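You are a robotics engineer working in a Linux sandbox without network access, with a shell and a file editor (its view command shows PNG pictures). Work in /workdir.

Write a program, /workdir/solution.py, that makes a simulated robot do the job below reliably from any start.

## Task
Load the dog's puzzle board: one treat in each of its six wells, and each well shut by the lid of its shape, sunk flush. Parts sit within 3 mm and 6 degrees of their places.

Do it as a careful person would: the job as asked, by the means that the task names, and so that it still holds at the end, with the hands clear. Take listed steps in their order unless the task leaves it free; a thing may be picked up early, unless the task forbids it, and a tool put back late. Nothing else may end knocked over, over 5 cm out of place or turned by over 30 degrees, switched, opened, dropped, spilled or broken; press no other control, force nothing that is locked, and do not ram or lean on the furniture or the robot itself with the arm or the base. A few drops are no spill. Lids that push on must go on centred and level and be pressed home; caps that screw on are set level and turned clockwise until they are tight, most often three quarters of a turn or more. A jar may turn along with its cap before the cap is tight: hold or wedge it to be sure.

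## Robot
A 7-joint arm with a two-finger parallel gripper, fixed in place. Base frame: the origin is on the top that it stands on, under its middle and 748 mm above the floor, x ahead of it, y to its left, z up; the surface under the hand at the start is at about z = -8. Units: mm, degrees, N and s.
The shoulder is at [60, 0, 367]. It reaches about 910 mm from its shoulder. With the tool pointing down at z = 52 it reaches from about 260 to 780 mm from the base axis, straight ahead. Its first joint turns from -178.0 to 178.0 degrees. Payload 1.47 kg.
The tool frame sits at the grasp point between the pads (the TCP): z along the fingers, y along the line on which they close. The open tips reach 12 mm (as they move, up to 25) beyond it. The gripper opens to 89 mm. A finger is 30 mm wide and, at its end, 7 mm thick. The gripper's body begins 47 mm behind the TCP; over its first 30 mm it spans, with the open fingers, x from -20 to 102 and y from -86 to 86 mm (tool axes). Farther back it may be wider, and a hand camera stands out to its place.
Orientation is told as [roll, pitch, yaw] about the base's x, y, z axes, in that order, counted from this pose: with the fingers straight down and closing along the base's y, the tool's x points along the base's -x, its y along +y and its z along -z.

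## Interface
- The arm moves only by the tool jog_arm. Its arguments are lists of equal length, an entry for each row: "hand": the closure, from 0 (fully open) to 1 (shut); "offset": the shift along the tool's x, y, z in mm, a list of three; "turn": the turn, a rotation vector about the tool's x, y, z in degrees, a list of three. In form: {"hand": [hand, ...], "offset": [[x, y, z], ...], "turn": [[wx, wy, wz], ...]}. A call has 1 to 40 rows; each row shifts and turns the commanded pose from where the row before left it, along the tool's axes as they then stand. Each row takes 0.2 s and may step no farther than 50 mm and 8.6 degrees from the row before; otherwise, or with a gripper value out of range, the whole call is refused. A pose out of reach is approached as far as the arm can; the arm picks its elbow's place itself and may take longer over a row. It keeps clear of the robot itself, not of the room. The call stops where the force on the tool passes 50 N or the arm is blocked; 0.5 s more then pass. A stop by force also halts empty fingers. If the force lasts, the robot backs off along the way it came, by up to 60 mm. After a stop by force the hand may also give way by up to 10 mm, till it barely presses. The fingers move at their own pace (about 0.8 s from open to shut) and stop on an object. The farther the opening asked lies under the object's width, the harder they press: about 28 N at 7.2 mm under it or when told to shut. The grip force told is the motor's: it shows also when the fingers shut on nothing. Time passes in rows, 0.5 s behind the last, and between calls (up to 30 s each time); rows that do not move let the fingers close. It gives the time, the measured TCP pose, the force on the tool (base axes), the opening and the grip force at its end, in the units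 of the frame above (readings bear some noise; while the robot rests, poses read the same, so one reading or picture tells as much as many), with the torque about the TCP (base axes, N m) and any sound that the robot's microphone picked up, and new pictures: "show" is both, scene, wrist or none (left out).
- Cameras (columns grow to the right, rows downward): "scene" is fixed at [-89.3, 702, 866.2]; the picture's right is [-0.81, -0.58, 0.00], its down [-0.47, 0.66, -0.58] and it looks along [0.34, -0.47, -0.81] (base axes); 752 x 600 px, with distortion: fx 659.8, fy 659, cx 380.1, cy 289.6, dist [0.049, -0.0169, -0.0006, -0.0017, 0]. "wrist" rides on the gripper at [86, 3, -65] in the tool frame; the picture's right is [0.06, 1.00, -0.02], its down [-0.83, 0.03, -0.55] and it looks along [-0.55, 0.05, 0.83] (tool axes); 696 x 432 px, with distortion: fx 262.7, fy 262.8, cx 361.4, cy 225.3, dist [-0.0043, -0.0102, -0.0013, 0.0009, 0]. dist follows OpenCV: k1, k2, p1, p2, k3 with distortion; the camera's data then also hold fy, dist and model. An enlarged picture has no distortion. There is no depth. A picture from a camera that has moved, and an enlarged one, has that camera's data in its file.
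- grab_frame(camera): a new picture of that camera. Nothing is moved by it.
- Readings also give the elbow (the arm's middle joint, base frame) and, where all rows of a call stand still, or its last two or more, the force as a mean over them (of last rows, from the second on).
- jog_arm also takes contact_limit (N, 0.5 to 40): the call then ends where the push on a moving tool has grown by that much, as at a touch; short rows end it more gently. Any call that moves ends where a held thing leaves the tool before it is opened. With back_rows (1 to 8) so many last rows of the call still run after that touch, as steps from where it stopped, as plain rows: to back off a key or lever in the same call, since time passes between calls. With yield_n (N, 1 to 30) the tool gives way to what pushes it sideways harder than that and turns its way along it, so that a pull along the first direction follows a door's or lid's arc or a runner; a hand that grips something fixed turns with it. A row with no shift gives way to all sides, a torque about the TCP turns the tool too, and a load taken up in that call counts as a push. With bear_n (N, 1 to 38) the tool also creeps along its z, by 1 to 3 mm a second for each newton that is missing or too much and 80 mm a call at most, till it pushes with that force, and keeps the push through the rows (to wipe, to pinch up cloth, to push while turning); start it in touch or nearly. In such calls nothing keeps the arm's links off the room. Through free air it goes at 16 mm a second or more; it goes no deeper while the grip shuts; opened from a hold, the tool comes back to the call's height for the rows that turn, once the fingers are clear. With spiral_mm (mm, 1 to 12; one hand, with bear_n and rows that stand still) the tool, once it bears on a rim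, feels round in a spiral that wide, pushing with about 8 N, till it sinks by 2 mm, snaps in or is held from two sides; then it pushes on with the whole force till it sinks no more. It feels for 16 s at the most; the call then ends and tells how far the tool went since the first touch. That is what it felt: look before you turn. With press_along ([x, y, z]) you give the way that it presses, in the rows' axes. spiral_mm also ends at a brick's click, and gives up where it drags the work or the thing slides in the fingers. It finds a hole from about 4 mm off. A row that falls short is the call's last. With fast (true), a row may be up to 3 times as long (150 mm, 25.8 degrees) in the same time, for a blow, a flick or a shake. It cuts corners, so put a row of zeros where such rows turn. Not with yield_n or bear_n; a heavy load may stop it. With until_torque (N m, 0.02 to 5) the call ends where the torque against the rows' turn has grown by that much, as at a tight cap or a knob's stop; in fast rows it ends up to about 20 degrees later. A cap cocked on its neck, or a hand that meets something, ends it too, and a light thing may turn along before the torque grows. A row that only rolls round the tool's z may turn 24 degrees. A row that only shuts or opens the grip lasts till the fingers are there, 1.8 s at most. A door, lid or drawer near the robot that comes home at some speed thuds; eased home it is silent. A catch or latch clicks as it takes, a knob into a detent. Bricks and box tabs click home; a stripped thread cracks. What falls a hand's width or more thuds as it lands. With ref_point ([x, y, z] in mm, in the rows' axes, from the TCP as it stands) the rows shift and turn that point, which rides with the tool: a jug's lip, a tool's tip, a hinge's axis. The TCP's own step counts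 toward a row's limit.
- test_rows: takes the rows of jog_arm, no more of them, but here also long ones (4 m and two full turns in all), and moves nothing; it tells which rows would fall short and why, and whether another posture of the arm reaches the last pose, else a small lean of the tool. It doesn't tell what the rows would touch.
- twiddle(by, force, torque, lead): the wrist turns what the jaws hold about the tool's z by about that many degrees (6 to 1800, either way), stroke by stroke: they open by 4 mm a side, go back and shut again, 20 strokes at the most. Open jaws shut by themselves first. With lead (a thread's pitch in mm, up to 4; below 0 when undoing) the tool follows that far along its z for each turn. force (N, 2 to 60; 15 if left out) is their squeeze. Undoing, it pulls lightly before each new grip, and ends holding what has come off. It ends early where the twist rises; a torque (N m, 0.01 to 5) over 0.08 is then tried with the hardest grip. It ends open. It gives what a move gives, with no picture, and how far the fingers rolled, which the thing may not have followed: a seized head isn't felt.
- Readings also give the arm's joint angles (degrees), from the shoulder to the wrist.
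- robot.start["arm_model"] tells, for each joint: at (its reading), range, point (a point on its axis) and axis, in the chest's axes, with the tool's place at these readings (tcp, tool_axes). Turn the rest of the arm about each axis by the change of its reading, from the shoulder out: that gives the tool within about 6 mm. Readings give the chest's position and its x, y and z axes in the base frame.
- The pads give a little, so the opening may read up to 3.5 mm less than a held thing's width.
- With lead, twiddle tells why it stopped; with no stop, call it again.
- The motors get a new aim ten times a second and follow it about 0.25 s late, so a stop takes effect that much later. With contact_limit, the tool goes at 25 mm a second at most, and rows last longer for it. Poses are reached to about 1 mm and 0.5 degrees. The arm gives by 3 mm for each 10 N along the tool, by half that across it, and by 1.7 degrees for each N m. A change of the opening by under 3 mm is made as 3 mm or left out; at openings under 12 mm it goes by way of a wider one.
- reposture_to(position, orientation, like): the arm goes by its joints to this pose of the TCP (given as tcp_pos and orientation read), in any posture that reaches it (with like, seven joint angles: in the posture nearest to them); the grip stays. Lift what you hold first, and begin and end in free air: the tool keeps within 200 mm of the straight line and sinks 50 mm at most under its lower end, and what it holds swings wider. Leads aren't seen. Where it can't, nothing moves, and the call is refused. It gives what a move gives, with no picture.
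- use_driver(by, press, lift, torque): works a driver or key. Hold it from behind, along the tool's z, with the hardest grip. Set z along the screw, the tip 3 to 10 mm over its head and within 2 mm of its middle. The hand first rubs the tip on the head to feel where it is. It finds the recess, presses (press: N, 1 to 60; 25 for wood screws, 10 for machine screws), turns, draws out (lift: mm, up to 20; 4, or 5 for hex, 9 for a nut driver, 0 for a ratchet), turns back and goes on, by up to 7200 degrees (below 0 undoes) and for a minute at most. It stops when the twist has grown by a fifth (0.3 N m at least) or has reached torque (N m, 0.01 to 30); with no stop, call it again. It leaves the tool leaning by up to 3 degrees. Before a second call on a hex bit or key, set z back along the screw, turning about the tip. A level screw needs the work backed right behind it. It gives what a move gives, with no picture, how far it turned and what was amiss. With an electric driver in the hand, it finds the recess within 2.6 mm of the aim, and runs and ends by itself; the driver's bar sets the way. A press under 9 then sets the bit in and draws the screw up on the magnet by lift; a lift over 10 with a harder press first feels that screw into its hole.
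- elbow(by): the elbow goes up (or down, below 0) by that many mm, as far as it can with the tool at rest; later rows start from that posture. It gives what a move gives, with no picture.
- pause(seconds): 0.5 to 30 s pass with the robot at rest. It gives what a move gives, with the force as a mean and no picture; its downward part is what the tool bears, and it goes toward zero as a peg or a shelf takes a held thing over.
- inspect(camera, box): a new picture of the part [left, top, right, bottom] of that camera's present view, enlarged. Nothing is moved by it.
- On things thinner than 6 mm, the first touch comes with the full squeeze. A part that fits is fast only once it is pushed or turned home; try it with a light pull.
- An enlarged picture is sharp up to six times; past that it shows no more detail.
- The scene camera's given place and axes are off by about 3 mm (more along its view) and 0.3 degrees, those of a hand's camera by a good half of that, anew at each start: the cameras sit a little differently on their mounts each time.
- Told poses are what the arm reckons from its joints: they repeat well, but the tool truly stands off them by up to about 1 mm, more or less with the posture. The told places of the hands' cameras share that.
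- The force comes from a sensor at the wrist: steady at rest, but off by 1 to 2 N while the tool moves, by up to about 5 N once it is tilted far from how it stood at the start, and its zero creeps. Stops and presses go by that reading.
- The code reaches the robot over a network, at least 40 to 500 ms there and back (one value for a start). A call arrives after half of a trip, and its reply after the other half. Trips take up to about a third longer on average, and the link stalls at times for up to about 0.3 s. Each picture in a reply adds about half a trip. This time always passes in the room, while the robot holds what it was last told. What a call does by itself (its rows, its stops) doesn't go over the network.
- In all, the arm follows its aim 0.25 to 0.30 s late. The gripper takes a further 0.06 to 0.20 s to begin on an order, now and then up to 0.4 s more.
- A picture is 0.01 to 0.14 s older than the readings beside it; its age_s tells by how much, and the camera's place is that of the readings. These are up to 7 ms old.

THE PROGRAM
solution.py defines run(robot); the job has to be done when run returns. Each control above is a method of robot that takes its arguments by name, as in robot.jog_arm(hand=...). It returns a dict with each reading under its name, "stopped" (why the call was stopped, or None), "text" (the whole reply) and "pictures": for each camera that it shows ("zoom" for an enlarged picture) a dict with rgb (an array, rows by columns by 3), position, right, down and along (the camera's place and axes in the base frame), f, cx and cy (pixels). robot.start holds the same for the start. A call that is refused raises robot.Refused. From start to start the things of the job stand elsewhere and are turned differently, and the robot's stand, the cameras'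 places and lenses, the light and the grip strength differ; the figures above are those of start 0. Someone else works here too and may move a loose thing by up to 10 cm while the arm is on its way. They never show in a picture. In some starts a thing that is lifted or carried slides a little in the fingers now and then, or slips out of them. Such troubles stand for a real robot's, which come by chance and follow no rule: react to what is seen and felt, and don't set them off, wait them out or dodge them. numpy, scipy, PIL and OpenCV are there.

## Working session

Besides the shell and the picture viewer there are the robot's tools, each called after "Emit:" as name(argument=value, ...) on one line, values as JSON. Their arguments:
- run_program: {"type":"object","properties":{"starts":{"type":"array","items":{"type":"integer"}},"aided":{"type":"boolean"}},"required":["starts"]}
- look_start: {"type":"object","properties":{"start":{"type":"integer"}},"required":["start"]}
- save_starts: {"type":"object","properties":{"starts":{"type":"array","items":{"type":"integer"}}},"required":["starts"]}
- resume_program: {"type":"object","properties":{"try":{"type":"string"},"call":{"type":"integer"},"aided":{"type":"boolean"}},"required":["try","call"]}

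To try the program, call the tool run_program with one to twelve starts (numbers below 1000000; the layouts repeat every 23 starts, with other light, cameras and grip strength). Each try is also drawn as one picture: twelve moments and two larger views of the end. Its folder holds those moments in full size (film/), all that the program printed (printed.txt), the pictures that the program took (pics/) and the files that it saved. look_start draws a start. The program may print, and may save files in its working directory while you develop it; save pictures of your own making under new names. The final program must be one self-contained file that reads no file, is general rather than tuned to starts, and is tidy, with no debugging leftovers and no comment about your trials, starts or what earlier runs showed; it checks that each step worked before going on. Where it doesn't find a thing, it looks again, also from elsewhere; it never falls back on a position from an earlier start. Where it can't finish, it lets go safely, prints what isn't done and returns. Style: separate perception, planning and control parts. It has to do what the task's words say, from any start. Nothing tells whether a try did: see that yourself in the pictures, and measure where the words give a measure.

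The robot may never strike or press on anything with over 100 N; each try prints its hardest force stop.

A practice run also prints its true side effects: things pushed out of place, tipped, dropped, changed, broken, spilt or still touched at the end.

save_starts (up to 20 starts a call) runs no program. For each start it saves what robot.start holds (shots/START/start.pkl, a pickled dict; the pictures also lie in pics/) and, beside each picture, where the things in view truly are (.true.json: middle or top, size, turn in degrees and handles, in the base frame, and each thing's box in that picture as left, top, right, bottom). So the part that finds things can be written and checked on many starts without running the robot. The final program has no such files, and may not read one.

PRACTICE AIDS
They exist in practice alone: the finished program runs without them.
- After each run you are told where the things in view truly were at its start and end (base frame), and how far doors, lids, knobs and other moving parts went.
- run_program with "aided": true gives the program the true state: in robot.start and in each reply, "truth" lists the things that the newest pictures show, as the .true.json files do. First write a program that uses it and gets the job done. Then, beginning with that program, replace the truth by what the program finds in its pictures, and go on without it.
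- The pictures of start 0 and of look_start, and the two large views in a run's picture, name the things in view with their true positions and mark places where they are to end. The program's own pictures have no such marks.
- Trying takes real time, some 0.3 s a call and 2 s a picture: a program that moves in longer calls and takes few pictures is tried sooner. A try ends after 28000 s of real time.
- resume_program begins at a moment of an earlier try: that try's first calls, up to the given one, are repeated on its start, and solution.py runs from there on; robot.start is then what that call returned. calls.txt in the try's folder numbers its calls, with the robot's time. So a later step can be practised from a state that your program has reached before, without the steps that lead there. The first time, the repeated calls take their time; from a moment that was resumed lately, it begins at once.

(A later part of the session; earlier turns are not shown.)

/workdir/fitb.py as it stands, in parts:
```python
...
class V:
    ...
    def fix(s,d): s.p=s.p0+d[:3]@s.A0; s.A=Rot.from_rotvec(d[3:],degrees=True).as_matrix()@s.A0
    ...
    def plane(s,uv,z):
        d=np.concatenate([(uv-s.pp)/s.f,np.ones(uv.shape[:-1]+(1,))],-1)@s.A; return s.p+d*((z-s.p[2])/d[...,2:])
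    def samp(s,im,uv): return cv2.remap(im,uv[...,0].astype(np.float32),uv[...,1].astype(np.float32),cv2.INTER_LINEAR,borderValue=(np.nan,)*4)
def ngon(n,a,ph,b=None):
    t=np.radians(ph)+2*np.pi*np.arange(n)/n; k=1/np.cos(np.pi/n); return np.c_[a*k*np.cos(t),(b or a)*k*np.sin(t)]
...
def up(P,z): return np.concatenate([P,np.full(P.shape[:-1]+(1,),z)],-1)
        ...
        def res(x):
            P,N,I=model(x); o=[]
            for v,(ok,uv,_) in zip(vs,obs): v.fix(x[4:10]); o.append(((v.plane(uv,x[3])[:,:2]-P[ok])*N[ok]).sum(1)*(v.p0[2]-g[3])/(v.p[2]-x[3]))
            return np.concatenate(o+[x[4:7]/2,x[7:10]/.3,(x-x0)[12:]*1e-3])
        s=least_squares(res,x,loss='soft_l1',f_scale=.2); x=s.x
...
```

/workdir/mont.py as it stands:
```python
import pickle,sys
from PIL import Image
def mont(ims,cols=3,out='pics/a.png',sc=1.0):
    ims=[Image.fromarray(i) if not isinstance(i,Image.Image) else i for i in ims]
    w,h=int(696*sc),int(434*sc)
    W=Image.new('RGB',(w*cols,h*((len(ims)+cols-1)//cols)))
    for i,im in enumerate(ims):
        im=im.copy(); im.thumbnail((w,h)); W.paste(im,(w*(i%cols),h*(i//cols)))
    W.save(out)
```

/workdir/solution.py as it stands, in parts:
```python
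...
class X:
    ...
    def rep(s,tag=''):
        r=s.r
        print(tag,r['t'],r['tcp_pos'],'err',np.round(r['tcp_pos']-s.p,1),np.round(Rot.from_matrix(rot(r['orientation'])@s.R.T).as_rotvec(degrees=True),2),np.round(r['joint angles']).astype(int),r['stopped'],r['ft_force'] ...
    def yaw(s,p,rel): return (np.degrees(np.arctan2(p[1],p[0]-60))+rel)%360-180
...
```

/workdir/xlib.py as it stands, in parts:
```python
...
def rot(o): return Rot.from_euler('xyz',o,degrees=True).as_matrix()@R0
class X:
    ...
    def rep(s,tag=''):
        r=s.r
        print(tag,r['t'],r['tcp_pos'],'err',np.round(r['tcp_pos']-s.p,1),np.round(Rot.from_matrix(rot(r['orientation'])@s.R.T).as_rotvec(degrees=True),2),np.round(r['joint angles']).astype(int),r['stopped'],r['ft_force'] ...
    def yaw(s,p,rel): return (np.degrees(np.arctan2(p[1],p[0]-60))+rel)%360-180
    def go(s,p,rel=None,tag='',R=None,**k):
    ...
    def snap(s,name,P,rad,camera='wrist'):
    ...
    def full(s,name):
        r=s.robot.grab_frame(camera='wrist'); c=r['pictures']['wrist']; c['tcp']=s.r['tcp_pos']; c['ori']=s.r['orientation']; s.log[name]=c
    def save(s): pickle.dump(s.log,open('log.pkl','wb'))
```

View /workdir/pics/a.png

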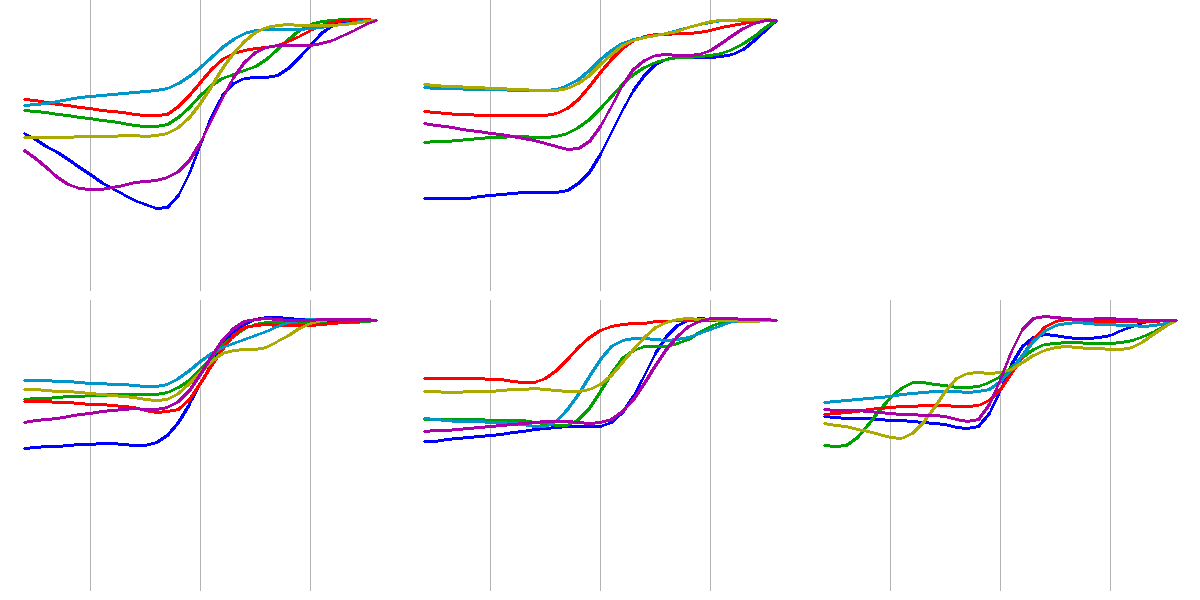

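```bash
cd /workdir; cat > col.py <<'E'
import pickle,json,numpy as np,cv2
np.set_printoptions(precision=2,suppress=True,linewidth=200)
def proj(c,P):
    d=np.array([(P-c['position'])@c[k] for k in('right','down','along')]).T
    K=np.array([[c['f'],0,c['cx']],[0,c['fy'],c['cy']],[0,0,1]])
    return cv2.projectPoints(d.reshape(-1,1,3),np.zeros(3),np.zeros(3),K,c['dist'])[0].reshape(-1,2)
names=['round','trian','squar','oval ','hexag','penta','dog t','dog p']
print('      table       ',*['%-12s'%n for n in names])
for cam in('wrist','scene'):
  for s in range(12):
    c=pickle.load(open(f'shots/{s}/start.pkl','rb'))['pictures'][cam]
    th=json.load(open(f'shots/{s}/pics/000_{cam}.true.json'))['things']
    l=np.log(c['rgb'].astype(float)+8); ch=np.dstack([l[...,0]-l[...,1],l[...,1]-l[...,2]])
    def get(P):
        uv=np.round(proj(c,P)).astype(int); ok=(uv>=0).all(1)&(uv[:,0]<ch.shape[1])&(uv[:,1]<ch.shape[0]); return ch[uv[ok,1],uv[ok,0]]
    a=np.linspace(0,6.28,12); ring=np.c_[np.cos(a),np.sin(a),0*a]; out={}; tb=[]
    for t in th:
        P=np.array(t['centre']); n=t['name'][:5]
        if 'lid' in t['name']: v=get(P+ring*12-[0,0,8]); tb.append(get(P+ring*55-[0,0,16]))
        elif n=='dog p': v=get(P+ring*100+[0,0,19])
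        else: v=get(P+ring*3)
        if len(v): out[n]=np.median(v,0)
    f=lambda v:'%5.2f %5.2f |'%tuple(v) if v is not None else '            |'
    print(cam[0],'%2d'%s,f(np.median(np.vstack(tb),0))+''.join(f(out.get(n)) for n in names))
E
python3 col.py
```

```text
      table        round        trian        squar        oval         hexag        penta        dog t        dog p       
w  0 -0.17  0.18 |-0.33 -0.36 | 0.14  1.26 | 1.12  0.02 | 0.55  0.67 |-0.44  0.51 | 0.23 -0.45 |            | 0.07  0.24 |
w  1 -0.16  0.18 |-0.34 -0.58 | 0.11  1.21 | 1.10  0.37 | 0.65  1.23 |-0.71  0.59 | 0.44 -0.66 |            | 0.17  0.36 |
w  2 -0.10  0.17 | 0.02  0.15 | 0.17  0.75 | 0.96 -0.18 | 0.75  0.52 |-0.44  0.76 | 0.35 -0.50 | 0.47  0.35 | 0.15  0.38 |
w  3 -0.05  0.07 |-0.28 -0.61 | 0.19  0.99 | 1.26  0.54 | 0.73  1.30 |-0.35  0.49 | 0.44 -0.53 | 0.46  0.38 | 0.20  0.33 |
w  4 -0.10  0.06 |-0.33 -0.56 | 0.12  0.94 | 1.24  0.39 | 0.38  0.48 |-0.60  0.59 | 0.47 -0.69 |            | 0.18  0.23 |
w  5 -0.17  0.12 |            | 0.20  2.09 | 1.21  0.36 | 0.71  1.60 |            |            | 0.42  0.37 | 0.22  0.25 |
w  6 -0.06  0.11 |-0.17 -0.45 | 0.14  0.77 | 1.02  0.38 | 0.55  0.81 |-0.27  0.35 | 0.39 -0.47 | 0.42  0.36 | 0.04  0.24 |
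w  7 -0.15  0.29 |-0.46 -0.51 | 0.09  1.02 | 1.21  0.50 | 0.59  1.15 |-0.57  0.57 | 0.39 -0.53 | 0.52  0.23 | 0.21  0.33 |
w  8 -0.16  0.09 |-0.52 -0.52 | 0.35  1.36 | 1.32 -0.47 | 0.82  0.38 |-0.51  0.55 | 0.28 -0.66 | 0.05 -0.05 | 0.23  0.26 |
w  9 -0.19  0.26 |-0.32 -0.46 | 0.09  1.06 | 1.00  0.41 | 0.62  1.21 |-0.55  0.61 | 0.42 -0.51 |            | 0.17  0.39 |
w 10 -0.17  0.14 |-0.30 -0.38 |            | 1.11  0.14 |            |-0.51  0.54 |            | 0.39  0.39 | 0.10  0.37 |
w 11 -0.13  0.16 |-0.26 -0.54 | 0.15  0.67 | 1.05  0.21 | 0.57  0.61 |-0.31  0.38 |            | 0.50  0.50 | 0.24  0.22 |
s  0 -0.23  0.19 |-0.56 -0.49 | 0.10  1.43 | 0.99  0.07 | 0.59  0.89 |-0.81  0.75 | 0.32 -0.63 | 0.36  0.32 | 0.03  0.26 |
s  1 -0.14  0.19 |-0.35 -0.42 | 0.17  1.58 | 1.13  0.30 | 0.54  0.77 |-0.57  0.73 | 0.28 -0.42 | 0.32  0.29 | 0.00  0.24 |
s  2 -0.03  0.15 |-0.38 -0.40 | 0.35  1.18 | 1.30 -0.09 | 0.83  0.78 |-0.48  0.74 | 0.49 -0.56 | 0.39  0.29 | 0.26  0.47 |
s  3 -0.17  0.19 |-0.34 -0.43 | 0.19  1.87 |-0.34  0.84 |-0.33  0.84 |-0.40  0.68 | 0.29 -0.38 | 0.38  0.40 | 0.16  0.39 |
s  4 -0.09  0.01 |-0.32 -0.70 | 0.19  1.50 | 1.06  0.44 | 0.70  1.43 |-0.52  0.42 | 0.49 -0.70 | 0.54  0.17 | 0.21  0.22 |
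s  5 -0.10  0.06 |-0.19 -0.47 | 0.19  0.85 | 0.88  0.03 | 0.56  0.48 |-0.37  0.34 | 0.32 -0.51 | 0.38  0.18 | 0.25  0.15 |
s  6 -0.23  0.13 |-0.42 -0.67 | 0.01  1.86 | 0.95  0.87 | 0.48  1.96 |-0.71  0.50 | 0.40 -0.55 | 0.33  0.58 |-0.02  0.33 |
s  7 -0.04  0.19 |-0.16 -0.46 | 0.20  1.10 | 0.76  0.26 | 0.57  0.77 |-0.36  0.42 | 0.36 -0.43 | 0.52  0.17 | 0.25  0.24 |
s  8 -0.19  0.14 |-0.36 -0.43 | 0.21  1.15 | 1.00 -0.05 | 0.60  0.54 |-0.53  0.53 | 0.34 -0.63 | 0.43  0.44 | 0.16  0.37 |
s  9 -0.17  0.21 |-0.24 -0.50 | 0.17  1.37 | 0.98  0.45 | 0.64  1.22 |-0.49  0.52 | 0.41 -0.52 | 0.46  0.32 | 0.23  0.37 |
s 10 -0.15  0.16 |-0.50 -0.44 | 0.16  1.41 | 1.37 -0.01 | 0.74  1.11 |-0.64  0.69 | 0.41 -0.69 | 0.43  0.37 | 0.06  0.38 |
s 11 -0.23  0.18 |-0.32 -0.52 | 0.09  1.11 | 0.79  0.32 | 0.52  1.01 |-0.72  0.51 | 0.35 -0.59 | 0.36  0.50 | 0.16  0.27 |
```

```bash
cd /workdir; sed -i 's/(x-x0)\[12:\]\*1e-3\])/(x-x0)[12:]*1e-3,[(x[10]-x0[10])*50,(x[3]-x0[3])*50]])/' fitb.py; python3 fitb.py 1 | head -1;  python3 fitb.py 0 | head -1
cat > fitl.py <<'E'
from fitb import *
def chroma(rgb):
    l=np.log(cv2.GaussianBlur(rgb.astype(np.float32),(0,0),.8)+8); return np.dstack([l[...,0]-l[...,1],l[...,1]-l[...,2]])
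def contour(v,P):
    ch=chroma(v.rgb); a=np.linspace(0,6.28,30); ring=np.c_[np.cos(a),np.sin(a),0*a][None]
    fg=np.nanmedian(v.samp(ch,v.proj(P+ring*14))[0],0); bg=np.nanmedian(v.samp(ch,v.proj(P+ring*52))[0],0)
    t=(ch-bg)@(fg-bg)/((fg-bg)**2).sum(); n,lab=cv2.connectedComponents((t>.4).astype(np.uint8)); u=v.proj(P).astype(int); m=(lab==lab[u[1],u[0]]).astype(np.uint8)
    c=max(cv2.findContours(m,cv2.RETR_EXTERNAL,cv2.CHAIN_APPROX_NONE)[0],key=len)[:,0].astype(float)
    c=ndi.gaussian_filter1d(c,1.5,axis=0,mode='wrap'); T=ndi.gaussian_filter1d(c,3,axis=0,order=1,mode='wrap'); T/=np.linalg.norm(T,axis=1)[:,None]; N=np.c_[-T[:,1],T[:,0]]
    s=np.arange(-4,4.01,.25); pr=v.samp(v.rgb.astype(np.float32),c[:,None]+s[None,:,None]*N[:,None]); pr-=pr.mean(2,keepdims=True)
    g=np.linalg.norm(ndi.gaussian_filter1d(pr,3,axis=1,order=1,mode='nearest'),axis=2); o=s[g.argmax(1)]
    return (c+o[:,None]*N)[::2]
def sd(uv,pts):
    h=pts[cv2.convexHull(pts.astype(np.float32),returnPoints=False)[:,0]]; e=np.roll(h,-1,0)-h; n=np.c_[e[:,1],-e[:,0]]; n/=np.linalg.norm(n,axis=1)[:,None]
    return (uv@n.T-(h*n).sum(1)).max(1),h
SH={'round':(48,0,29,0),'triangular':(3,90,21.5,0),'square':(4,45,26,0),'oval':(48,0,35,24),'pentagonal':(5,90,25.9,0)}
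if __name__=='__main__':
  L=pickle.load(open('runs/004_start1/log.pkl','rb')); k=1.068; fix=np.array(eval(sys.argv[1])); ims=[]
  for n,sh in SH.items():
    vs=[V(L[f'{n}{r}']) for r in(-100,0,100)]; t=[t for t in vs[0].c['truth'] if n in t['name']][0]
    for v in vs: v.fix(fix)
    cs=[contour(v,np.array(t['centre'])-[0,0,8]) for v in vs]
    def parts(x):
        o=ngon(sh[0],x[4],sh[1],x[5] if sh[3] else None); c=lambda r,z:up(ngon(32,r,0),z)
        ps=[np.vstack([up(o,0),up(o,x[6])]),np.vstack([c(x[7],8),c(x[7],30)]),np.vstack([c(x[8],x[9]),c(x[8],x[10]-2),c(x[8]-.6,x[10]-.6),c(x[8]-2,x[10])])]
        return [k*p@Rot.from_euler('z',x[2],degrees=True).as_matrix().T+[x[0],x[1],x[3]] for p in ps]
    x0=np.r_[t['centre'][:2],t['yaw'],-5.4,sh[2],sh[3],8,8.5,10,26,34,np.zeros(6)]
    def res(x): 
        ps=parts(x); return np.concatenate([np.min([sd(c,v.proj(p+[*x[11+2*i:13+2*i],0]))[0] for p in ps],0) for i,(v,c) in enumerate(zip(vs,cs))]+[(x-x0)*.1,x[11:]*3])
    s=least_squares(res,x0,loss='soft_l1',f_scale=.5); print(n,t['centre'],t['yaw'],s.x,np.median(abs(s.fun)).round(2))
    for i in (2,):
        v=vs[i]; im=v.rgb.copy()
        for p in parts(s.x): cv2.polylines(im,[(sd(cs[i],v.proj(p+[*s.x[11+2*i:13+2*i],0]))[1]*16).astype(np.int32)],True,(255,255,255),1,cv2.LINE_AA,4)
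        u=cs[i].mean(0).astype(int); ims.append(cv2.resize(cv2.getRectSubPix(im,(300,300),tuple(map(float,u))),(360,360)))
  cv2.imwrite('pics/a.png',np.hstack(ims)[...,::-1])
E
```

```text
[371.02 -92.99 135.    35.  ] [ 0.13  0.33  3.15  0.02 -0.37 -0.  ] [331.08 224.37] mad 0.20142775432279605
[299.79 189.85 -40.69  27.  ] [-0.73  2.14  1.42 -0.11 -0.06  0.06] [287.06 194.41] mad 0.10007393775219418
```

```bash
cd /workdir; python3 fitl.py "[0.13,0.33,3.15,0.02,-0.37,0]"
```

```text
round [633.0, -90.0, 13.0] -63.0 [632.68 -89.31 -61.59  -3.99  28.96   0.     6.09   8.5   10.8   26.    32.19  -0.     0.01  -0.53  -0.07   0.57   0.05] 0.2
triangular [536.0, 170.0, 13.0] -35.0 [529.7  160.93 -34.49  -3.96  21.41  -0.     6.41   8.5   10.82  25.81  32.34   0.15   0.04  -0.58  -0.4    0.05   0.14] 0.16
square [539.0, 13.0, 13.0] 48.0 [538.64  13.22  47.75  -3.72  25.96   0.     6.03   8.5   10.82  26.    32.13   0.01   0.04  -0.74  -0.32   0.47   0.14] 0.18
oval [611.0, 58.0, 13.0] 63.0 [611.28  58.03  63.35  -3.8   35.48  24.19   5.87   8.5   10.84  25.74  32.05   0.21   0.06  -1.01  -0.27   0.04   0.1 ] 0.4
pentagonal [717.0, -223.0, 13.0] 135.0 [ 719.46 -220.52  135.52   -4.     25.84    0.      6.36    8.5    10.79   26.     32.3     0.13   -0.07   -0.93    0.04    0.07    0.03] 0.27
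```

View /workdir/pics/a.png

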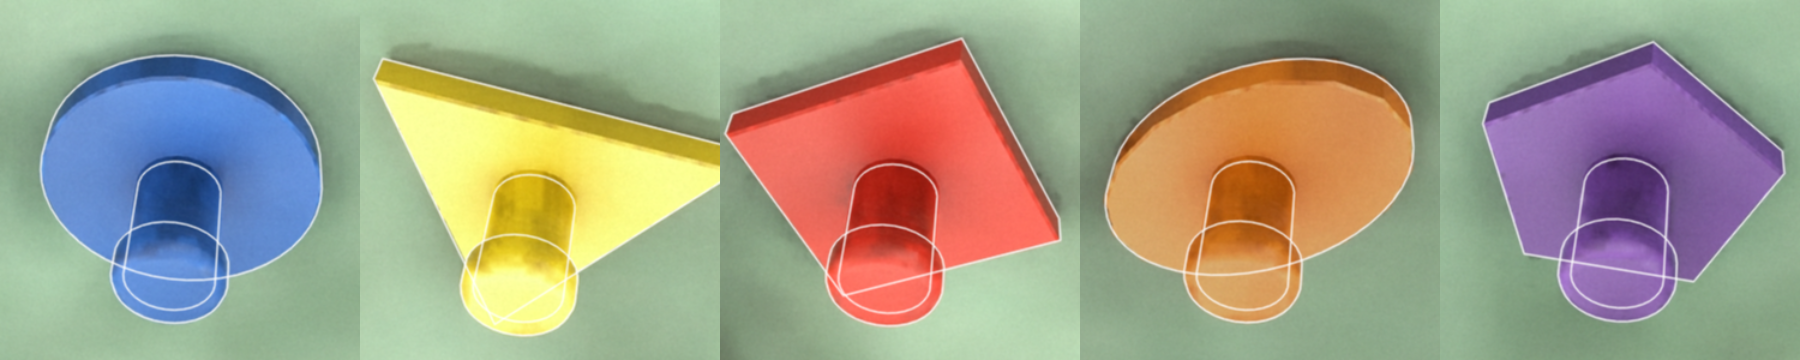

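```bash
cd /workdir; cp xlib.py solution.py; cat >> solution.py <<'E'
def run(robot):
    x=X(robot); T=x.T
    p=x.p+[0,0,30]; az=np.degrees(np.arctan2(p[1],p[0]-60))
    x.r=robot.reposture_to(position=p.tolist(),orientation=[0,0,float(x.yaw(p,0))],like=[float(az),0,0,120,0,60,0]); x.p=p; x.R=rot([0,0,x.yaw(p,0)]); x.rep('repost')
    x.go([60,380,300],0); x.full('p1'); x.snap('hand0',x.p+[0,0,90],170,'scene')
    x.go([60,380,300],-50); x.snap('hand1',x.p+[0,0,90],170,'scene')
    x.go([60,380,300],45); x.snap('hand2',x.p+[0,0,90],170,'scene')
    x.hand=0.75; x.go([60,380,300],45); x.snap('hand3',x.p+[0,0,90],170,'scene'); x.hand=0
    x.go([60,380,120],0)
    def test(P):
        r=robot.test_rows(hand=[0,0],offset=[(x.R.T@(np.array([P[0],P[1],x.p[2]])-x.p)).tolist(),[0,0,x.p[2]-P[2]]],turn=[[0,0,0]]*2); print(P,r['text'])
    for P in ([-20,340,36],[-60,320,36],[-100,300,36],[-140,284,36],[-200,400,36],[-300,400,36],[60,290,36],[60,270,36],[60,250,36],[60,235,36],[60,220,36]): test(P)
    x.go([60,380,300],0); x.go([330,250,300],0); x.full('p2'); x.go([380,-100,300],0); x.full('p3'); x.go([150,-330,300],0); x.full('p4')
    x.go([380,0,120],0)
    for P in ([290,0,36],[270,0,36],[250,0,36],[290,0,120],[280,0,120],[270,0,120],[280,0,200],[280,0,300]): test(P)
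    x.save()
E
```

```text
(no output)
```

Emit:
run_program(starts=[8], aided=true)

```text
start 8: the program ran to its end; ended at 32 s after 38 calls; force stops 0; side effects: none; picture: runs/005_start8/film.png
truly, at the start (base frame, mm): dog puzzle board middle [155.0, 348.0, 18.0], turned -54.0 degrees; dog treat middle [318.0, 170.0, 11.0], turned 101.0 degrees; round lid middle [-118.0, 581.0, 16.0], turned 106.0 degrees; dog treat middle [357.0, 96.0, 11.0], turned 119.0 degrees; triangular lid middle [279.0, 731.0, 16.0], turned -17.0 degrees; dog treat middle [395.0, 60.0, 11.0], turned -4.0 degrees; square lid middle [43.0, 546.0, 16.0], turned 3.0 degrees; dog treat middle [385.0, 164.0, 11.0], turned 133.0 degrees; oval lid middle [-110.0, 464.0, 16.0], turned 66.0 degrees; dog treat middle [425.0, 116.0, 11.0], turned 81.0 degrees; hexagonal lid middle [-140.0, 284.0, 16.0], turned 64.0 degrees; dog treat middle [430.0, 71.0, 11.0], turned 78.0 degrees; pentagonal lid middle [107.0, 648.0, 16.0], turned -119.0 degrees
truly, at the end (base frame, mm): dog puzzle board middle [155.0, 348.0, 18.0], turned -54.0 degrees; dog treat middle [318.0, 170.0, 11.0], turned 101.0 degrees; round lid middle [-118.0, 581.0, 16.0], turned 106.0 degrees; dog treat middle [357.0, 96.0, 11.0], turned 119.0 degrees; triangular lid middle [279.0, 731.0, 16.0], turned -17.0 degrees; dog treat middle [395.0, 60.0, 11.0], turned -4.0 degrees; square lid middle [43.0, 546.0, 16.0], turned 3.0 degrees; dog treat middle [385.0, 164.0, 11.0], turned 133.0 degrees; oval lid middle [-110.0, 464.0, 16.0], turned 66.0 degrees; dog treat middle [425.0, 116.0, 11.0], turned 81.0 degrees; hexagonal lid middle [-140.0, 284.0, 16.0], turned 64.0 degrees; dog treat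 middle [430.0, 71.0, 11.0], turned 78.0 degrees; pentagonal lid middle [107.0, 648.0, 16.0], turned -119.0 degrees; treat tray middle [387.0, 121.0, 4.0], turned -70.0 degrees
repost 2.6 [40.3, 413.9, 350.5] err [ 0.3 -0.3 -0.2] [ 0.1   0.   -0.16] [ 89 -12   4 125   1  66   0] None [-0.1, 0.5, 0.1] 88.7 0.0
 3.8 [60.2, 380.1, 300.2] err [0.2 0.1 0.2] [0. 0. 0.] [ 87 -15   3 138   1  58  -1] None [-0.5, 0.3, 0.2] 88.7 0.0
 6.4 [60.1, 380.3, 299.8] err [ 0.1  0.3 -0.2] [0. 0. 0.] [ 82 -15   7 138   2  58  48] None [0.0, 0.2, -0.1] 88.7 0.0
 9.8 [59.8, 379.9, 300.2] err [-0.2 -0.1  0.2] [ 0.   -0.14  0.4 ] [ 94 -16  -3 138  -1  58 -44] None [0.4, 0.5, -0.1] 88.7 0.0
 11.7 [60.3, 380.0, 300.4] err [0.3 0.  0.4] [ 0.   -0.14  0.3 ] [ 94 -16  -3 138  -1  58 -44] None [-0.3, 0.1, -0.3] 21.8 0.1
 13.9 [60.2, 380.2, 119.6] err [ 0.2  0.2 -0.4] [-0.1 -0.3  0. ] [ 89   9   1 148  -1  24   1] None [0.1, 0.2, -0.4] 88.7 0.1
[-20, 340, 36] every row is in reach
[-60, 320, 36] every row is in reach
[-100, 300, 36] every row is in reach
[-140, 284, 36] every row is in reach
[-200, 400, 36] every row is in reach
[-300, 400, 36] every row is in reach
[60, 290, 36] every row is in reach
[60, 270, 36] every row is in reach
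[60, 250, 36] every row is in reach
[60, 235, 36] would fall short: row 2 (row 2: the arm would meet the robot's body; short by 20.0 mm and 0.0 degrees; no clear posture reaches the last pose from here; it does with the tool turned by [-11.0, -11.0, 0.0] degrees about the base axes)
[60, 220, 36] would fall short: row 2 (row 2: the arm would meet the robot's body; short by 81.0 mm and 0.0 degrees; no clear posture reaches the last pose from here; it does with the tool turned by [-30.0, 0.0, 0.0] degrees about the base axes)
 17.4 [59.7, 379.3, 299.7] err [-0.3 -0.7 -0.3] [0.1 0.  0.2] [ 92 -16  -2 138  -1  58   0] None [0.1, 0.0, -0.2] 88.7 0.0
 20.5 [330.3, 251.3, 300.3] err [0.3 1.3 0.3] [0.01 0.14 0.1 ] [ 66 -19 -22 139  -8  59   6] None [-0.1, 0.1, -0.6] 88.7 0.2
 23.3 [379.7, -99.4, 300.5] err [-0.3  0.6  0.5] [ 0.09  0.29 -0.15] [ 30 -34 -42 144 -24  65  21] None [-0.4, 0.4, -0.4] 88.7 0.2
 26.9 [151.0, -329.9, 300.4] err [1.  0.1 0.4] [-0.12  0.07  0.14] [ -8 -46 -57 142 -39  73  34] None [0.2, 0.0, 0.0] 88.7 0.0
 30.6 [380.3, 0.4, 120.4] err [0.3 0.4 0.4] [0. 0. 0.] [ 76  -2 -77 160  -4  21   3] None [0.1, 0.0, 0.1] 88.7 0.1
[290, 0, 36] every row is in reach
[270, 0, 36] every row is in reach
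[250, 0, 36] every row is in reach
[290, 0, 120] every row is in reach
[280, 0, 120] every row is in reach
[270, 0, 120] every row is in reach
[280, 0, 200] every row is in reach
[280, 0, 300] every row is in reach
```

```bash
cd /workdir; cut -c1-250 runs/005_start8/printed.txt | grep '^\[' | head -11; python3 - <<'E'
from mont import *
L=pickle.load(open('runs/005_start8/log.pkl','rb'))
mont([L[k]['rgb'] for k in ['p1','p2','p3','p4','hand1','hand2']],sc=1)
E
```

```text
[-20, 340, 36] every row is in reach
[-60, 320, 36] every row is in reach
[-100, 300, 36] every row is in reach
[-140, 284, 36] every row is in reach
[-200, 400, 36] every row is in reach
[-300, 400, 36] every row is in reach
[60, 290, 36] every row is in reach
[60, 270, 36] every row is in reach
[60, 250, 36] every row is in reach
[60, 235, 36] would fall short: row 2 (row 2: the arm would meet the robot's body; short by 20.0 mm and 0.0 degrees; no clear posture reaches the last pose from here; it does with the tool turned by [-11.0, -11.0, 0.0] degrees about the base axes)
[60, 220, 36] would fall short: row 2 (row 2: the arm would meet the robot's body; short by 81.0 mm and 0.0 degrees; no clear posture reaches the last pose from here; it does with the tool turned by [-30.0, 0.0, 0.0] degrees about the base axes)
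```

View /workdir/pics/a.png

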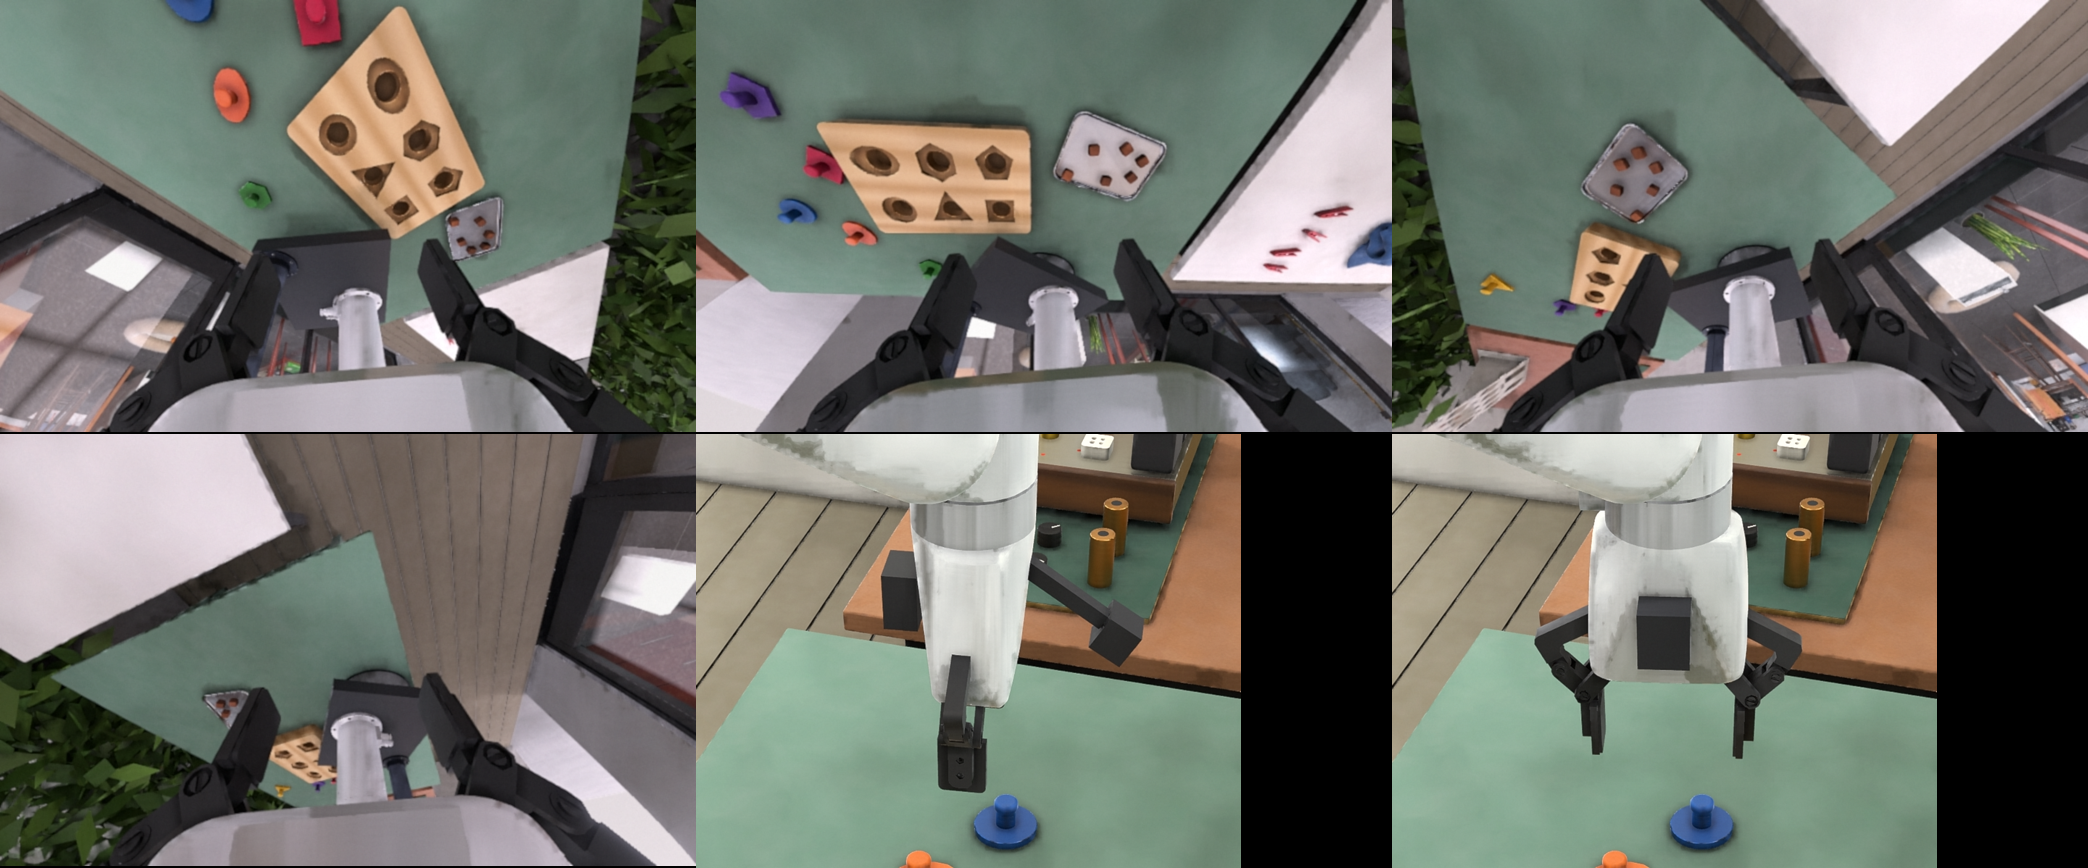

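```bash
cd /workdir; cat > ov.py <<'E'
import pickle,numpy as np,cv2,itertools
from mont import *
from xlib import rot
L=pickle.load(open('runs/005_start8/log.pkl','rb')); L1=pickle.load(open('runs/004_start1/log.pkl','rb'))
def proj(c,P):
    d=np.array([(P-c['position'])@c[k] for k in('right','down','along')]).T; d[:,2]=np.maximum(d[:,2],5)
    return c['f']*d[:,:2]/d[:,2:]+[c['cx'],c['cy']]
def box(*r): return np.array(list(itertools.product(*r)),float)
def hand(w):
    tip=np.interp(w,[0,18,40,65,89],[24,24.5,23.5,19.5,12]); h=w/2
    ps=[np.vstack([box((-22,22),(-52,52),(-47,)),box((-40,40),(-52,52),(-150,))]),box((-60,-25),(-18,18),(-140,-88)),box((68,104),(-18,22),(-88,-47))]
    for s in(1,-1):
        ps.append(np.vstack([box((-16,16),(s*h,s*(h+7)),(tip,tip-42))]))
        ps.append(np.vstack([box((-16,16),(s*(h+3),s*(h+13)),(tip-13,tip-50))]))
        ps.append(np.vstack([box((-16,16),(s*(h+3),s*(h+22)),(tip-38,)),box((-16,16),(s*(h+3),s*(h+42)),(tip-60,tip-72)),box((-16,16),(s*10,s*50),(-50,-90))]))
    return ps
def draw(c,parts):
    im=c['rgb'].copy()
    for p in parts: cv2.polylines(im,[cv2.convexHull((proj(c,p)*4).astype(np.int32))],True,(255,0,255),1,cv2.LINE_AA,2)
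    return im
a=np.linspace(0,6.28,20)
pole=np.vstack([np.c_[-100+30*np.cos(a),167+30*np.sin(a),0*a+z] for z in(100,450)])
st=[box((-135,140),(-130,215),(100,)),box((-135,140),(-130,215),(70,100)),pole]
s0=pickle.load(open('shots/0/start.pkl','rb'))['pictures']['scene']
H=lambda c,w:draw(c,[p@rot(c['ori']).T+c['tcp'] for p in hand(w)[:2]+hand(w)[(2 if c['f']>1000 else 3):]])
mont([draw(L['p1'],st),draw(L['p3'],st),draw(s0,st),H(L['hand1'],89),H(L['hand3'],22),H(L1['triangular_pre'],44)],sc=.9)
E
python3 ov.py
```

```text
(no output)
```

View /workdir/pics/a.png

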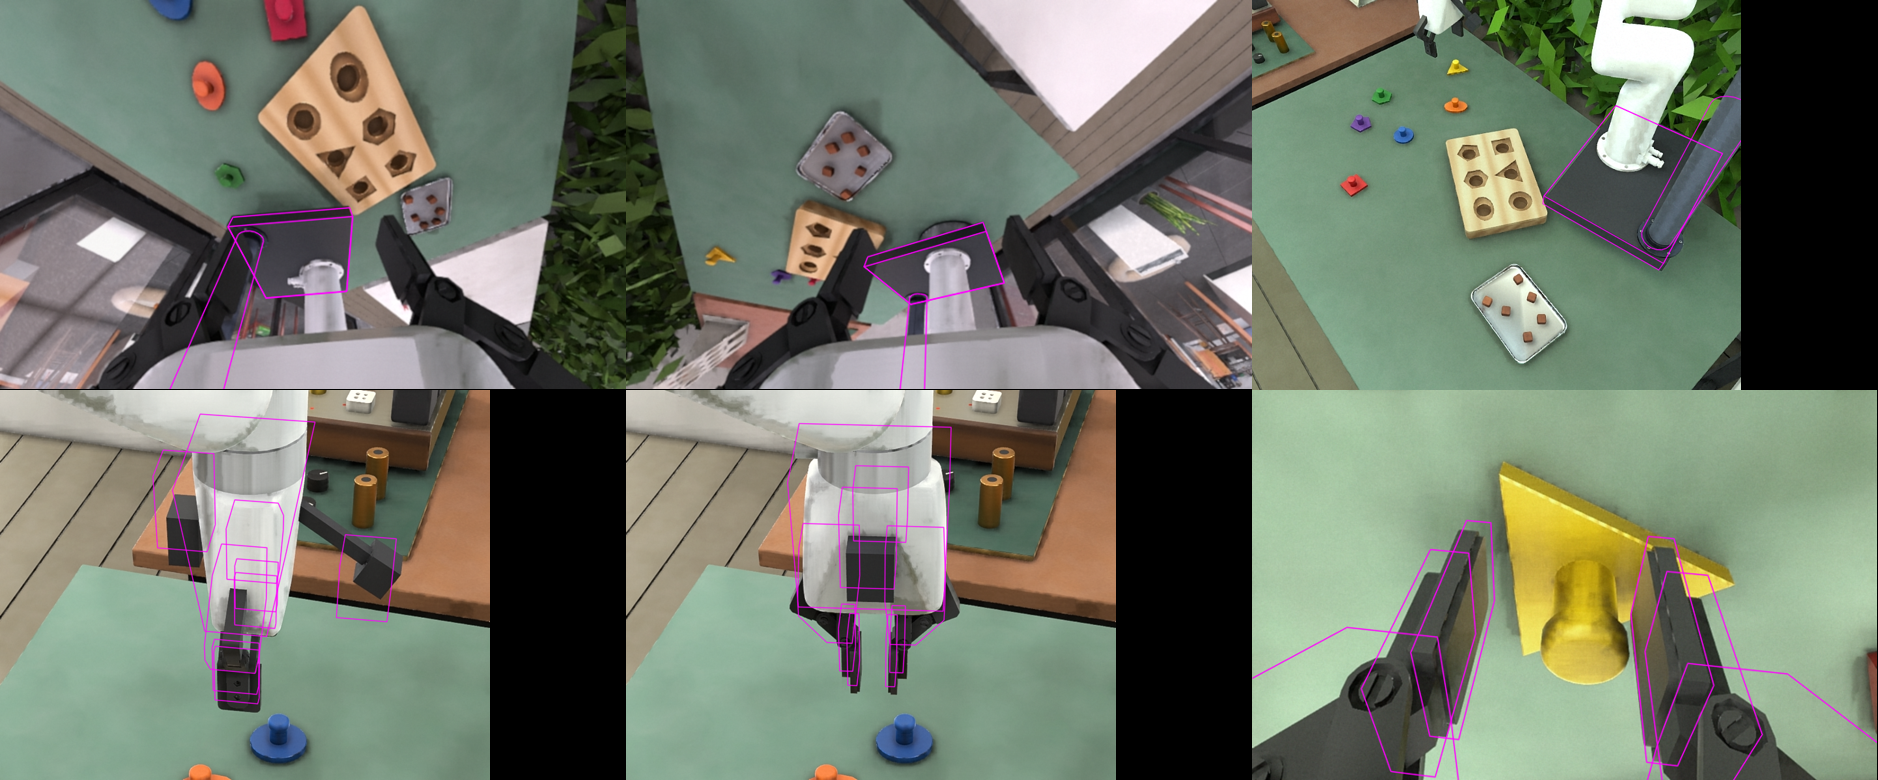

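```bash
mkdir -p /workdir/src; cd /workdir/src; cat > a_models.py <<'E'
"""Load the dog's puzzle board: a treat into each well, then each well shut by its lid.

Units are mm, degrees and N; poses are in the robot's base frame unless said otherwise.
The parts of this file: models, perception, planning, control, and the job that joins them.
"""
import itertools
from dataclasses import dataclass, field, replace

import cv2
import numpy as np
from scipy import ndimage
from scipy.optimize import least_squares, linear_sum_assignment
from scipy.spatial.transform import Rotation


class Setback(Exception):
    """A step did not work out; the job looks again and tries anew."""


# ======================================================================================
# Models: poses, the puzzle's parts, the robot's hand and stand
# ======================================================================================

UP = np.array([0.0, 0.0, 1.0])


def turned(vector):
    """The rotation matrix of a rotation vector in degrees."""
    return Rotation.from_rotvec(vector, degrees=True).as_matrix()


def turn_of(matrix):
    return Rotation.from_matrix(matrix).as_rotvec(degrees=True)


def spin(angle):
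    return turned(UP * angle)


def wrapped(angle):
    return (angle + 180.0) % 360.0 - 180.0


def bearing(vector):
    return np.degrees(np.arctan2(vector[1], vector[0]))


def length(vectors):
    return np.linalg.norm(vectors, axis=-1)


def apart(a, b):
    """The level distance between two places."""
    return length(np.asarray(a)[..., :2] - np.asarray(b)[..., :2])


def polygon(half_x, half_y=None, z=0.0, sides=32, phase=0.0):
    """The corners of a regular polygon whose sides lie half_x and half_y from its middle."""
    angles = np.radians(phase + 360.0 * np.arange(sides) / sides)
    halves = np.array([half_x, half_y or half_x]) / np.cos(np.pi / sides)
    return np.c_[halves * np.c_[np.cos(angles), np.sin(angles)], np.full(sides, z)]


def box(xs, ys, zs):
    return np.array(list(itertools.product(xs, ys, zs)), float)


class Pose:
    """A rigid placement; a @ b is b, given in the axes of a."""

    def __init__(self, pos=(0.0, 0.0, 0.0), rot=None):
        self.pos = np.array(pos, float)
        self.rot = np.eye(3) if rot is None else rot

    def __matmul__(self, other):
        return Pose(self.apply(other.pos), self.rot @ other.rot)

    def apply(self, points):
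        return np.asarray(points) @ self.rot.T + self.pos

    def inverse(self):
        return Pose(-self.pos @ self.rot, self.rot.T)

    def raised(self, height):
        return Pose(self.pos + UP * height, self.rot)

    def nudged(self, change):
        """Shifted by change[:3] and turned about its own origin by change[3:]."""
        return Pose(self.pos + change[:3], turned(change[3:]) @ self.rot)

    def levelled(self):
        return Pose(self.pos, spin(self.heading))

    @property
    def heading(self):
        return bearing(self.rot[:, 0])

    @property
    def tilt(self):
        return np.degrees(np.arccos(np.clip(self.rot[2, 2], -1.0, 1.0)))


# The puzzle's parts are given at scale 1; their common scale is measured on the board.

@dataclass(frozen=True)
class Shape:
    name: str
    sides: int
    phase: float
    half_x: float
    half_y: float
    period: int  # the least turn after which the lid fits again

    def outline(self, grown=0.0, z=0.0):
        return polygon(self.half_x + grown, self.half_y + grown, z, self.sides, self.phase)


SHAPES = (
    Shape("round", 32, 0.0, 28.9, 28.9, 15),
    Shape("triangular", 3, 90.0, 21.5, 21.5, 120),
    Shape("square", 4, 45.0, 26.0, 26.0, 90),
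    Shape("oval", 16, 11.25, 35.0, 24.0, 180),
    Shape("hexagonal", 6, 90.0, 27.8, 27.8, 60),
    Shape("pentagonal", 5, 90.0, 25.9, 25.9, 72),
)
BOARD_HALF = (154.8, 104.8)
BOARD_HEIGHT = 38.0
WELL_PLACES = box((-95.0, 0.0, 95.0), (-47.5, 47.5), (0.0,))
WELL_PLAY = 0.72
CHAMFER = 1.0
LID_THICKNESS = 8.0
LID_HEIGHT = 33.6
KNOB_WIDTH = 21.6
KNOB_GRIP_HEIGHT = 28.0
TREAT_WIDTH = 19.0
TREAT_HEIGHT = 17.0


def lid_solid(shape, scale):
    """A lid as convex parts (plate, neck, head), with the origin under its knob."""
    head = KNOB_WIDTH / 2
    parts = (
        [shape.outline(z=1.3), shape.outline(z=LID_THICKNESS - 0.5)],
        [polygon(8.8, z=z, sides=16) for z in (LID_THICKNESS, 25.0)],
        [polygon(head - inset, z=LID_HEIGHT - below, sides=24)
         for inset, below in ((0.0, 7.5), (0.0, 2.0), (0.6, 0.6), (2.0, 0.0))],
    )
    return [np.vstack(rings) * scale for rings in parts]


def treat_solid(scale):
    """A treat as one block with rounded edges, with the origin under its middle."""
    rounding = 2.5
    half = TREAT_WIDTH / 2 - rounding
    corners = box((-half, half), (-half, half), (rounding, TREAT_HEIGHT - rounding))
    ways = box((0, 1), (0, 1), (0, 1))[1:]
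    outward = box((-1, 1), (-1, 1), (-1, 1))[:, None] * ways / length(ways)[:, None]
    return [(corners[:, None] + rounding * outward).reshape(-1, 3) * scale]


@dataclass(eq=False)
class Well:
    shape: Shape
    place: Pose  # on the board at scale 1
    filled: bool = False
    shut: bool = False


@dataclass
class Board:
    pose: Pose  # the middle of its top face
    scale: float
    wells: list = field(default_factory=list)

    @property
    def top(self):
        return self.pose.pos[2]

    @property
    def foot(self):
        return self.top - BOARD_HEIGHT * self.scale

    def mouth(self, well):
        return self.pose @ Pose(well.place.pos * self.scale, well.place.rot)

    def seat(self, well):
        """The pose of the well's lid when it is sunk flush."""
        return self.mouth(well).raised(-LID_THICKNESS * self.scale)

    def corners(self, depths=(0.0,), grown=0.0):
        x, y = np.add(BOARD_HALF, grown)
        return self.pose.apply(box((-x, x), (-y, y), np.negative(depths)) * self.scale)

    def covers(self, point, margin=0.0):
        local = self.pose.inverse().apply(point)[:2]
        return bool(np.all(np.abs(local) < np.multiply(BOARD_HALF, self.scale) + margin))


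@dataclass
class Thing:
    """A measured loose part; shape is None for a treat."""
    shape: Shape
    solid: list
    pose: Pose
    colour: np.ndarray


FULL_GAP = 89.0
FINGER_HALF_WIDTH = 15.0
SHOULDER = np.array([60.0, 0.0, 367.0])
UPPER_ARM, FOREARM, WRIST_OFFSET, TOOL_LENGTH = 297.7, 351.2, 76.0, 246.8
STAND_PLATE = ((-137.0, 142.0), (-132.0, 216.0), (68.0, 101.0))
STAND_POLE = (-98.0, 167.0)
FINGERS_DOWN = np.diag([1.0, -1.0, -1.0])


def tool_rot(heading, lean=0.0):
    """The tool with its camera side toward heading and its fingers leaning that way."""
    return spin(heading) @ turned([0.0, -lean, 0.0]) @ FINGERS_DOWN


def tip_reach(gap):
    """How far the finger tips stand beyond the TCP at this opening."""
    return float(np.interp(gap, [0.0, 20.0, 40.0, 65.0, 89.0], [24.0, 24.5, 23.5, 19.5, 12.0]))


def hand_boxes(gap):
    """The gripper as x, y and z ranges in tool axes; the last one is the camera."""
    tip, half = tip_reach(gap), gap / 2
    finger = (((0, 7), (-42, 0)), ((3, 13), (-50, -13)), ((3, 24), (-60, -39)),
              ((0, 44), (-85, -56)))
    boxes = [((-15.5, 15.5), side * np.add(ys, half), np.add(zs, tip))
             for side in (-1, 1) for ys, zs in finger]
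    return boxes + [((-23, 23), (-53, 53), (-80, -47)), ((-40, 40), (-53, 53), (-200, -80)),
                    ((-57, -25), (-18, 18), (-125, -74)), ((68, 108), (-22, 22), (-92, -47))]


E
cat > b_perception.py <<'E'
# ======================================================================================
# Perception
# ======================================================================================

def camera_pose(picture):
    axes = np.array([picture["right"], picture["down"], picture["along"]]).T
    return Pose(picture["position"], Rotation.from_matrix(axes).as_matrix())


class View:
    """An undistorted picture of the hand's camera, with the parts that the hand hides."""

    def __init__(self, picture, tool, gap, mount_error):
        self.f = picture["f"]
        self.centre = np.array([picture["cx"], picture["cy"]])
        rgb = np.ascontiguousarray(picture["rgb"])
        self.clear = np.ones(rgb.shape[:2], bool)
        if picture.get("dist") is not None:
            lens = np.array([[self.f, 0, self.centre[0]],
                             [0, picture["fy"], self.centre[1]], [0, 0, 1]])
            distortion = np.array(picture["dist"], float)
            rgb = cv2.undistort(rgb, lens, distortion)
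            self.clear = cv2.undistort(np.float32(self.clear), lens, distortion) > 0.99
        self.told = camera_pose(picture)
        self.correct(mount_error)
        self.rgb = np.float32(rgb)
        self.light = np.log(self.rgb.mean(axis=2) + 8)
        smooth = cv2.GaussianBlur(self.rgb, (0, 0), 0.8)
        # Red over green and green over blue, much the same in light and in shade.
        self.colour = -np.diff(smooth, axis=2) / (smooth.mean(axis=2, keepdims=True) + 10)
        for ranges in hand_boxes(gap)[:-1]:
            grown = [(min(span) - 1.5, max(span) + 1.5) for span in ranges]
            self.clear &= ~self.cover(tool.apply(box(*grown)))

    def correct(self, mount_error):
        self.camera = self.told @ Pose().nudged(mount_error)

    def project(self, points):
        local = (points - self.camera.pos) @ self.camera.rot
        return self.centre + self.f * local[..., :2] / np.maximum(local[..., 2:], 3.0)

    def on_plane(self, pixels, z):
        slopes = (pixels - self.centre) / self.f
        rays = np.insert(slopes, 2, 1.0, axis=-1) @ self.camera.rot.T
        return self.camera.pos + rays * (z - self.camera.pos[2]) / rays[..., 2:]

    def pixel_size(self, point):
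        return (point - self.camera.pos) @ self.camera.rot[:, 2] / self.f

    def cover(self, points):
        """The pixels that the convex hull of these points covers."""
        mask = np.zeros(self.clear.shape, np.uint8)
        pixels = np.int32(np.clip(self.project(points), -30000, 30000).round())
        return cv2.fillConvexPoly(mask, cv2.convexHull(pixels), 1) > 0

    def sees(self, points):
        return sample(self.clear, self.project(points)) > 0.99


def sample(image, pixels):
    """An image's values at fractional pixels; zero outside it."""
    grid = np.float32(pixels if pixels.ndim == 3 else pixels.reshape(1, -1, 2))
    values = cv2.remap(np.float32(image), grid, None, cv2.INTER_LINEAR)
    return values.reshape(pixels.shape[:-1] + image.shape[2:])


def level_grid(middle, cells, step):
    offsets = np.arange(-cells, cells + 1) * step
    xs, ys = np.meshgrid(offsets, offsets)
    return middle + np.dstack([xs, ys, np.zeros_like(xs)])


def depth_inside(mask):
    return cv2.distanceTransform(np.uint8(mask), cv2.DIST_L2, 5)


class TopView:
    """A view redrawn as seen from straight above, on a level plane."""

    def __init__(self, view, z, step):
        self.step = step
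        cells = int(1.4 * (view.camera.pos[2] - z) / step)
        self.points = level_grid([*view.camera.pos[:2], z], cells, step)
        self.pixels = view.project(self.points)
        self.seen = self.take(view.clear & ~view.cover(box(*STAND_PLATE))) > 0.99
        self.colour, self.light = self.take(view.colour), self.take(view.light)
        self.table_colour = np.array([-0.14, 0.14])
        for spread in (0.17, 0.1, 0.1):
            self.table = self.seen & (length(self.colour - self.table_colour) < spread)
            if self.table.any():
                self.table_colour = np.median(self.colour[self.table], axis=0)

    def take(self, image):
        return sample(image, self.pixels)


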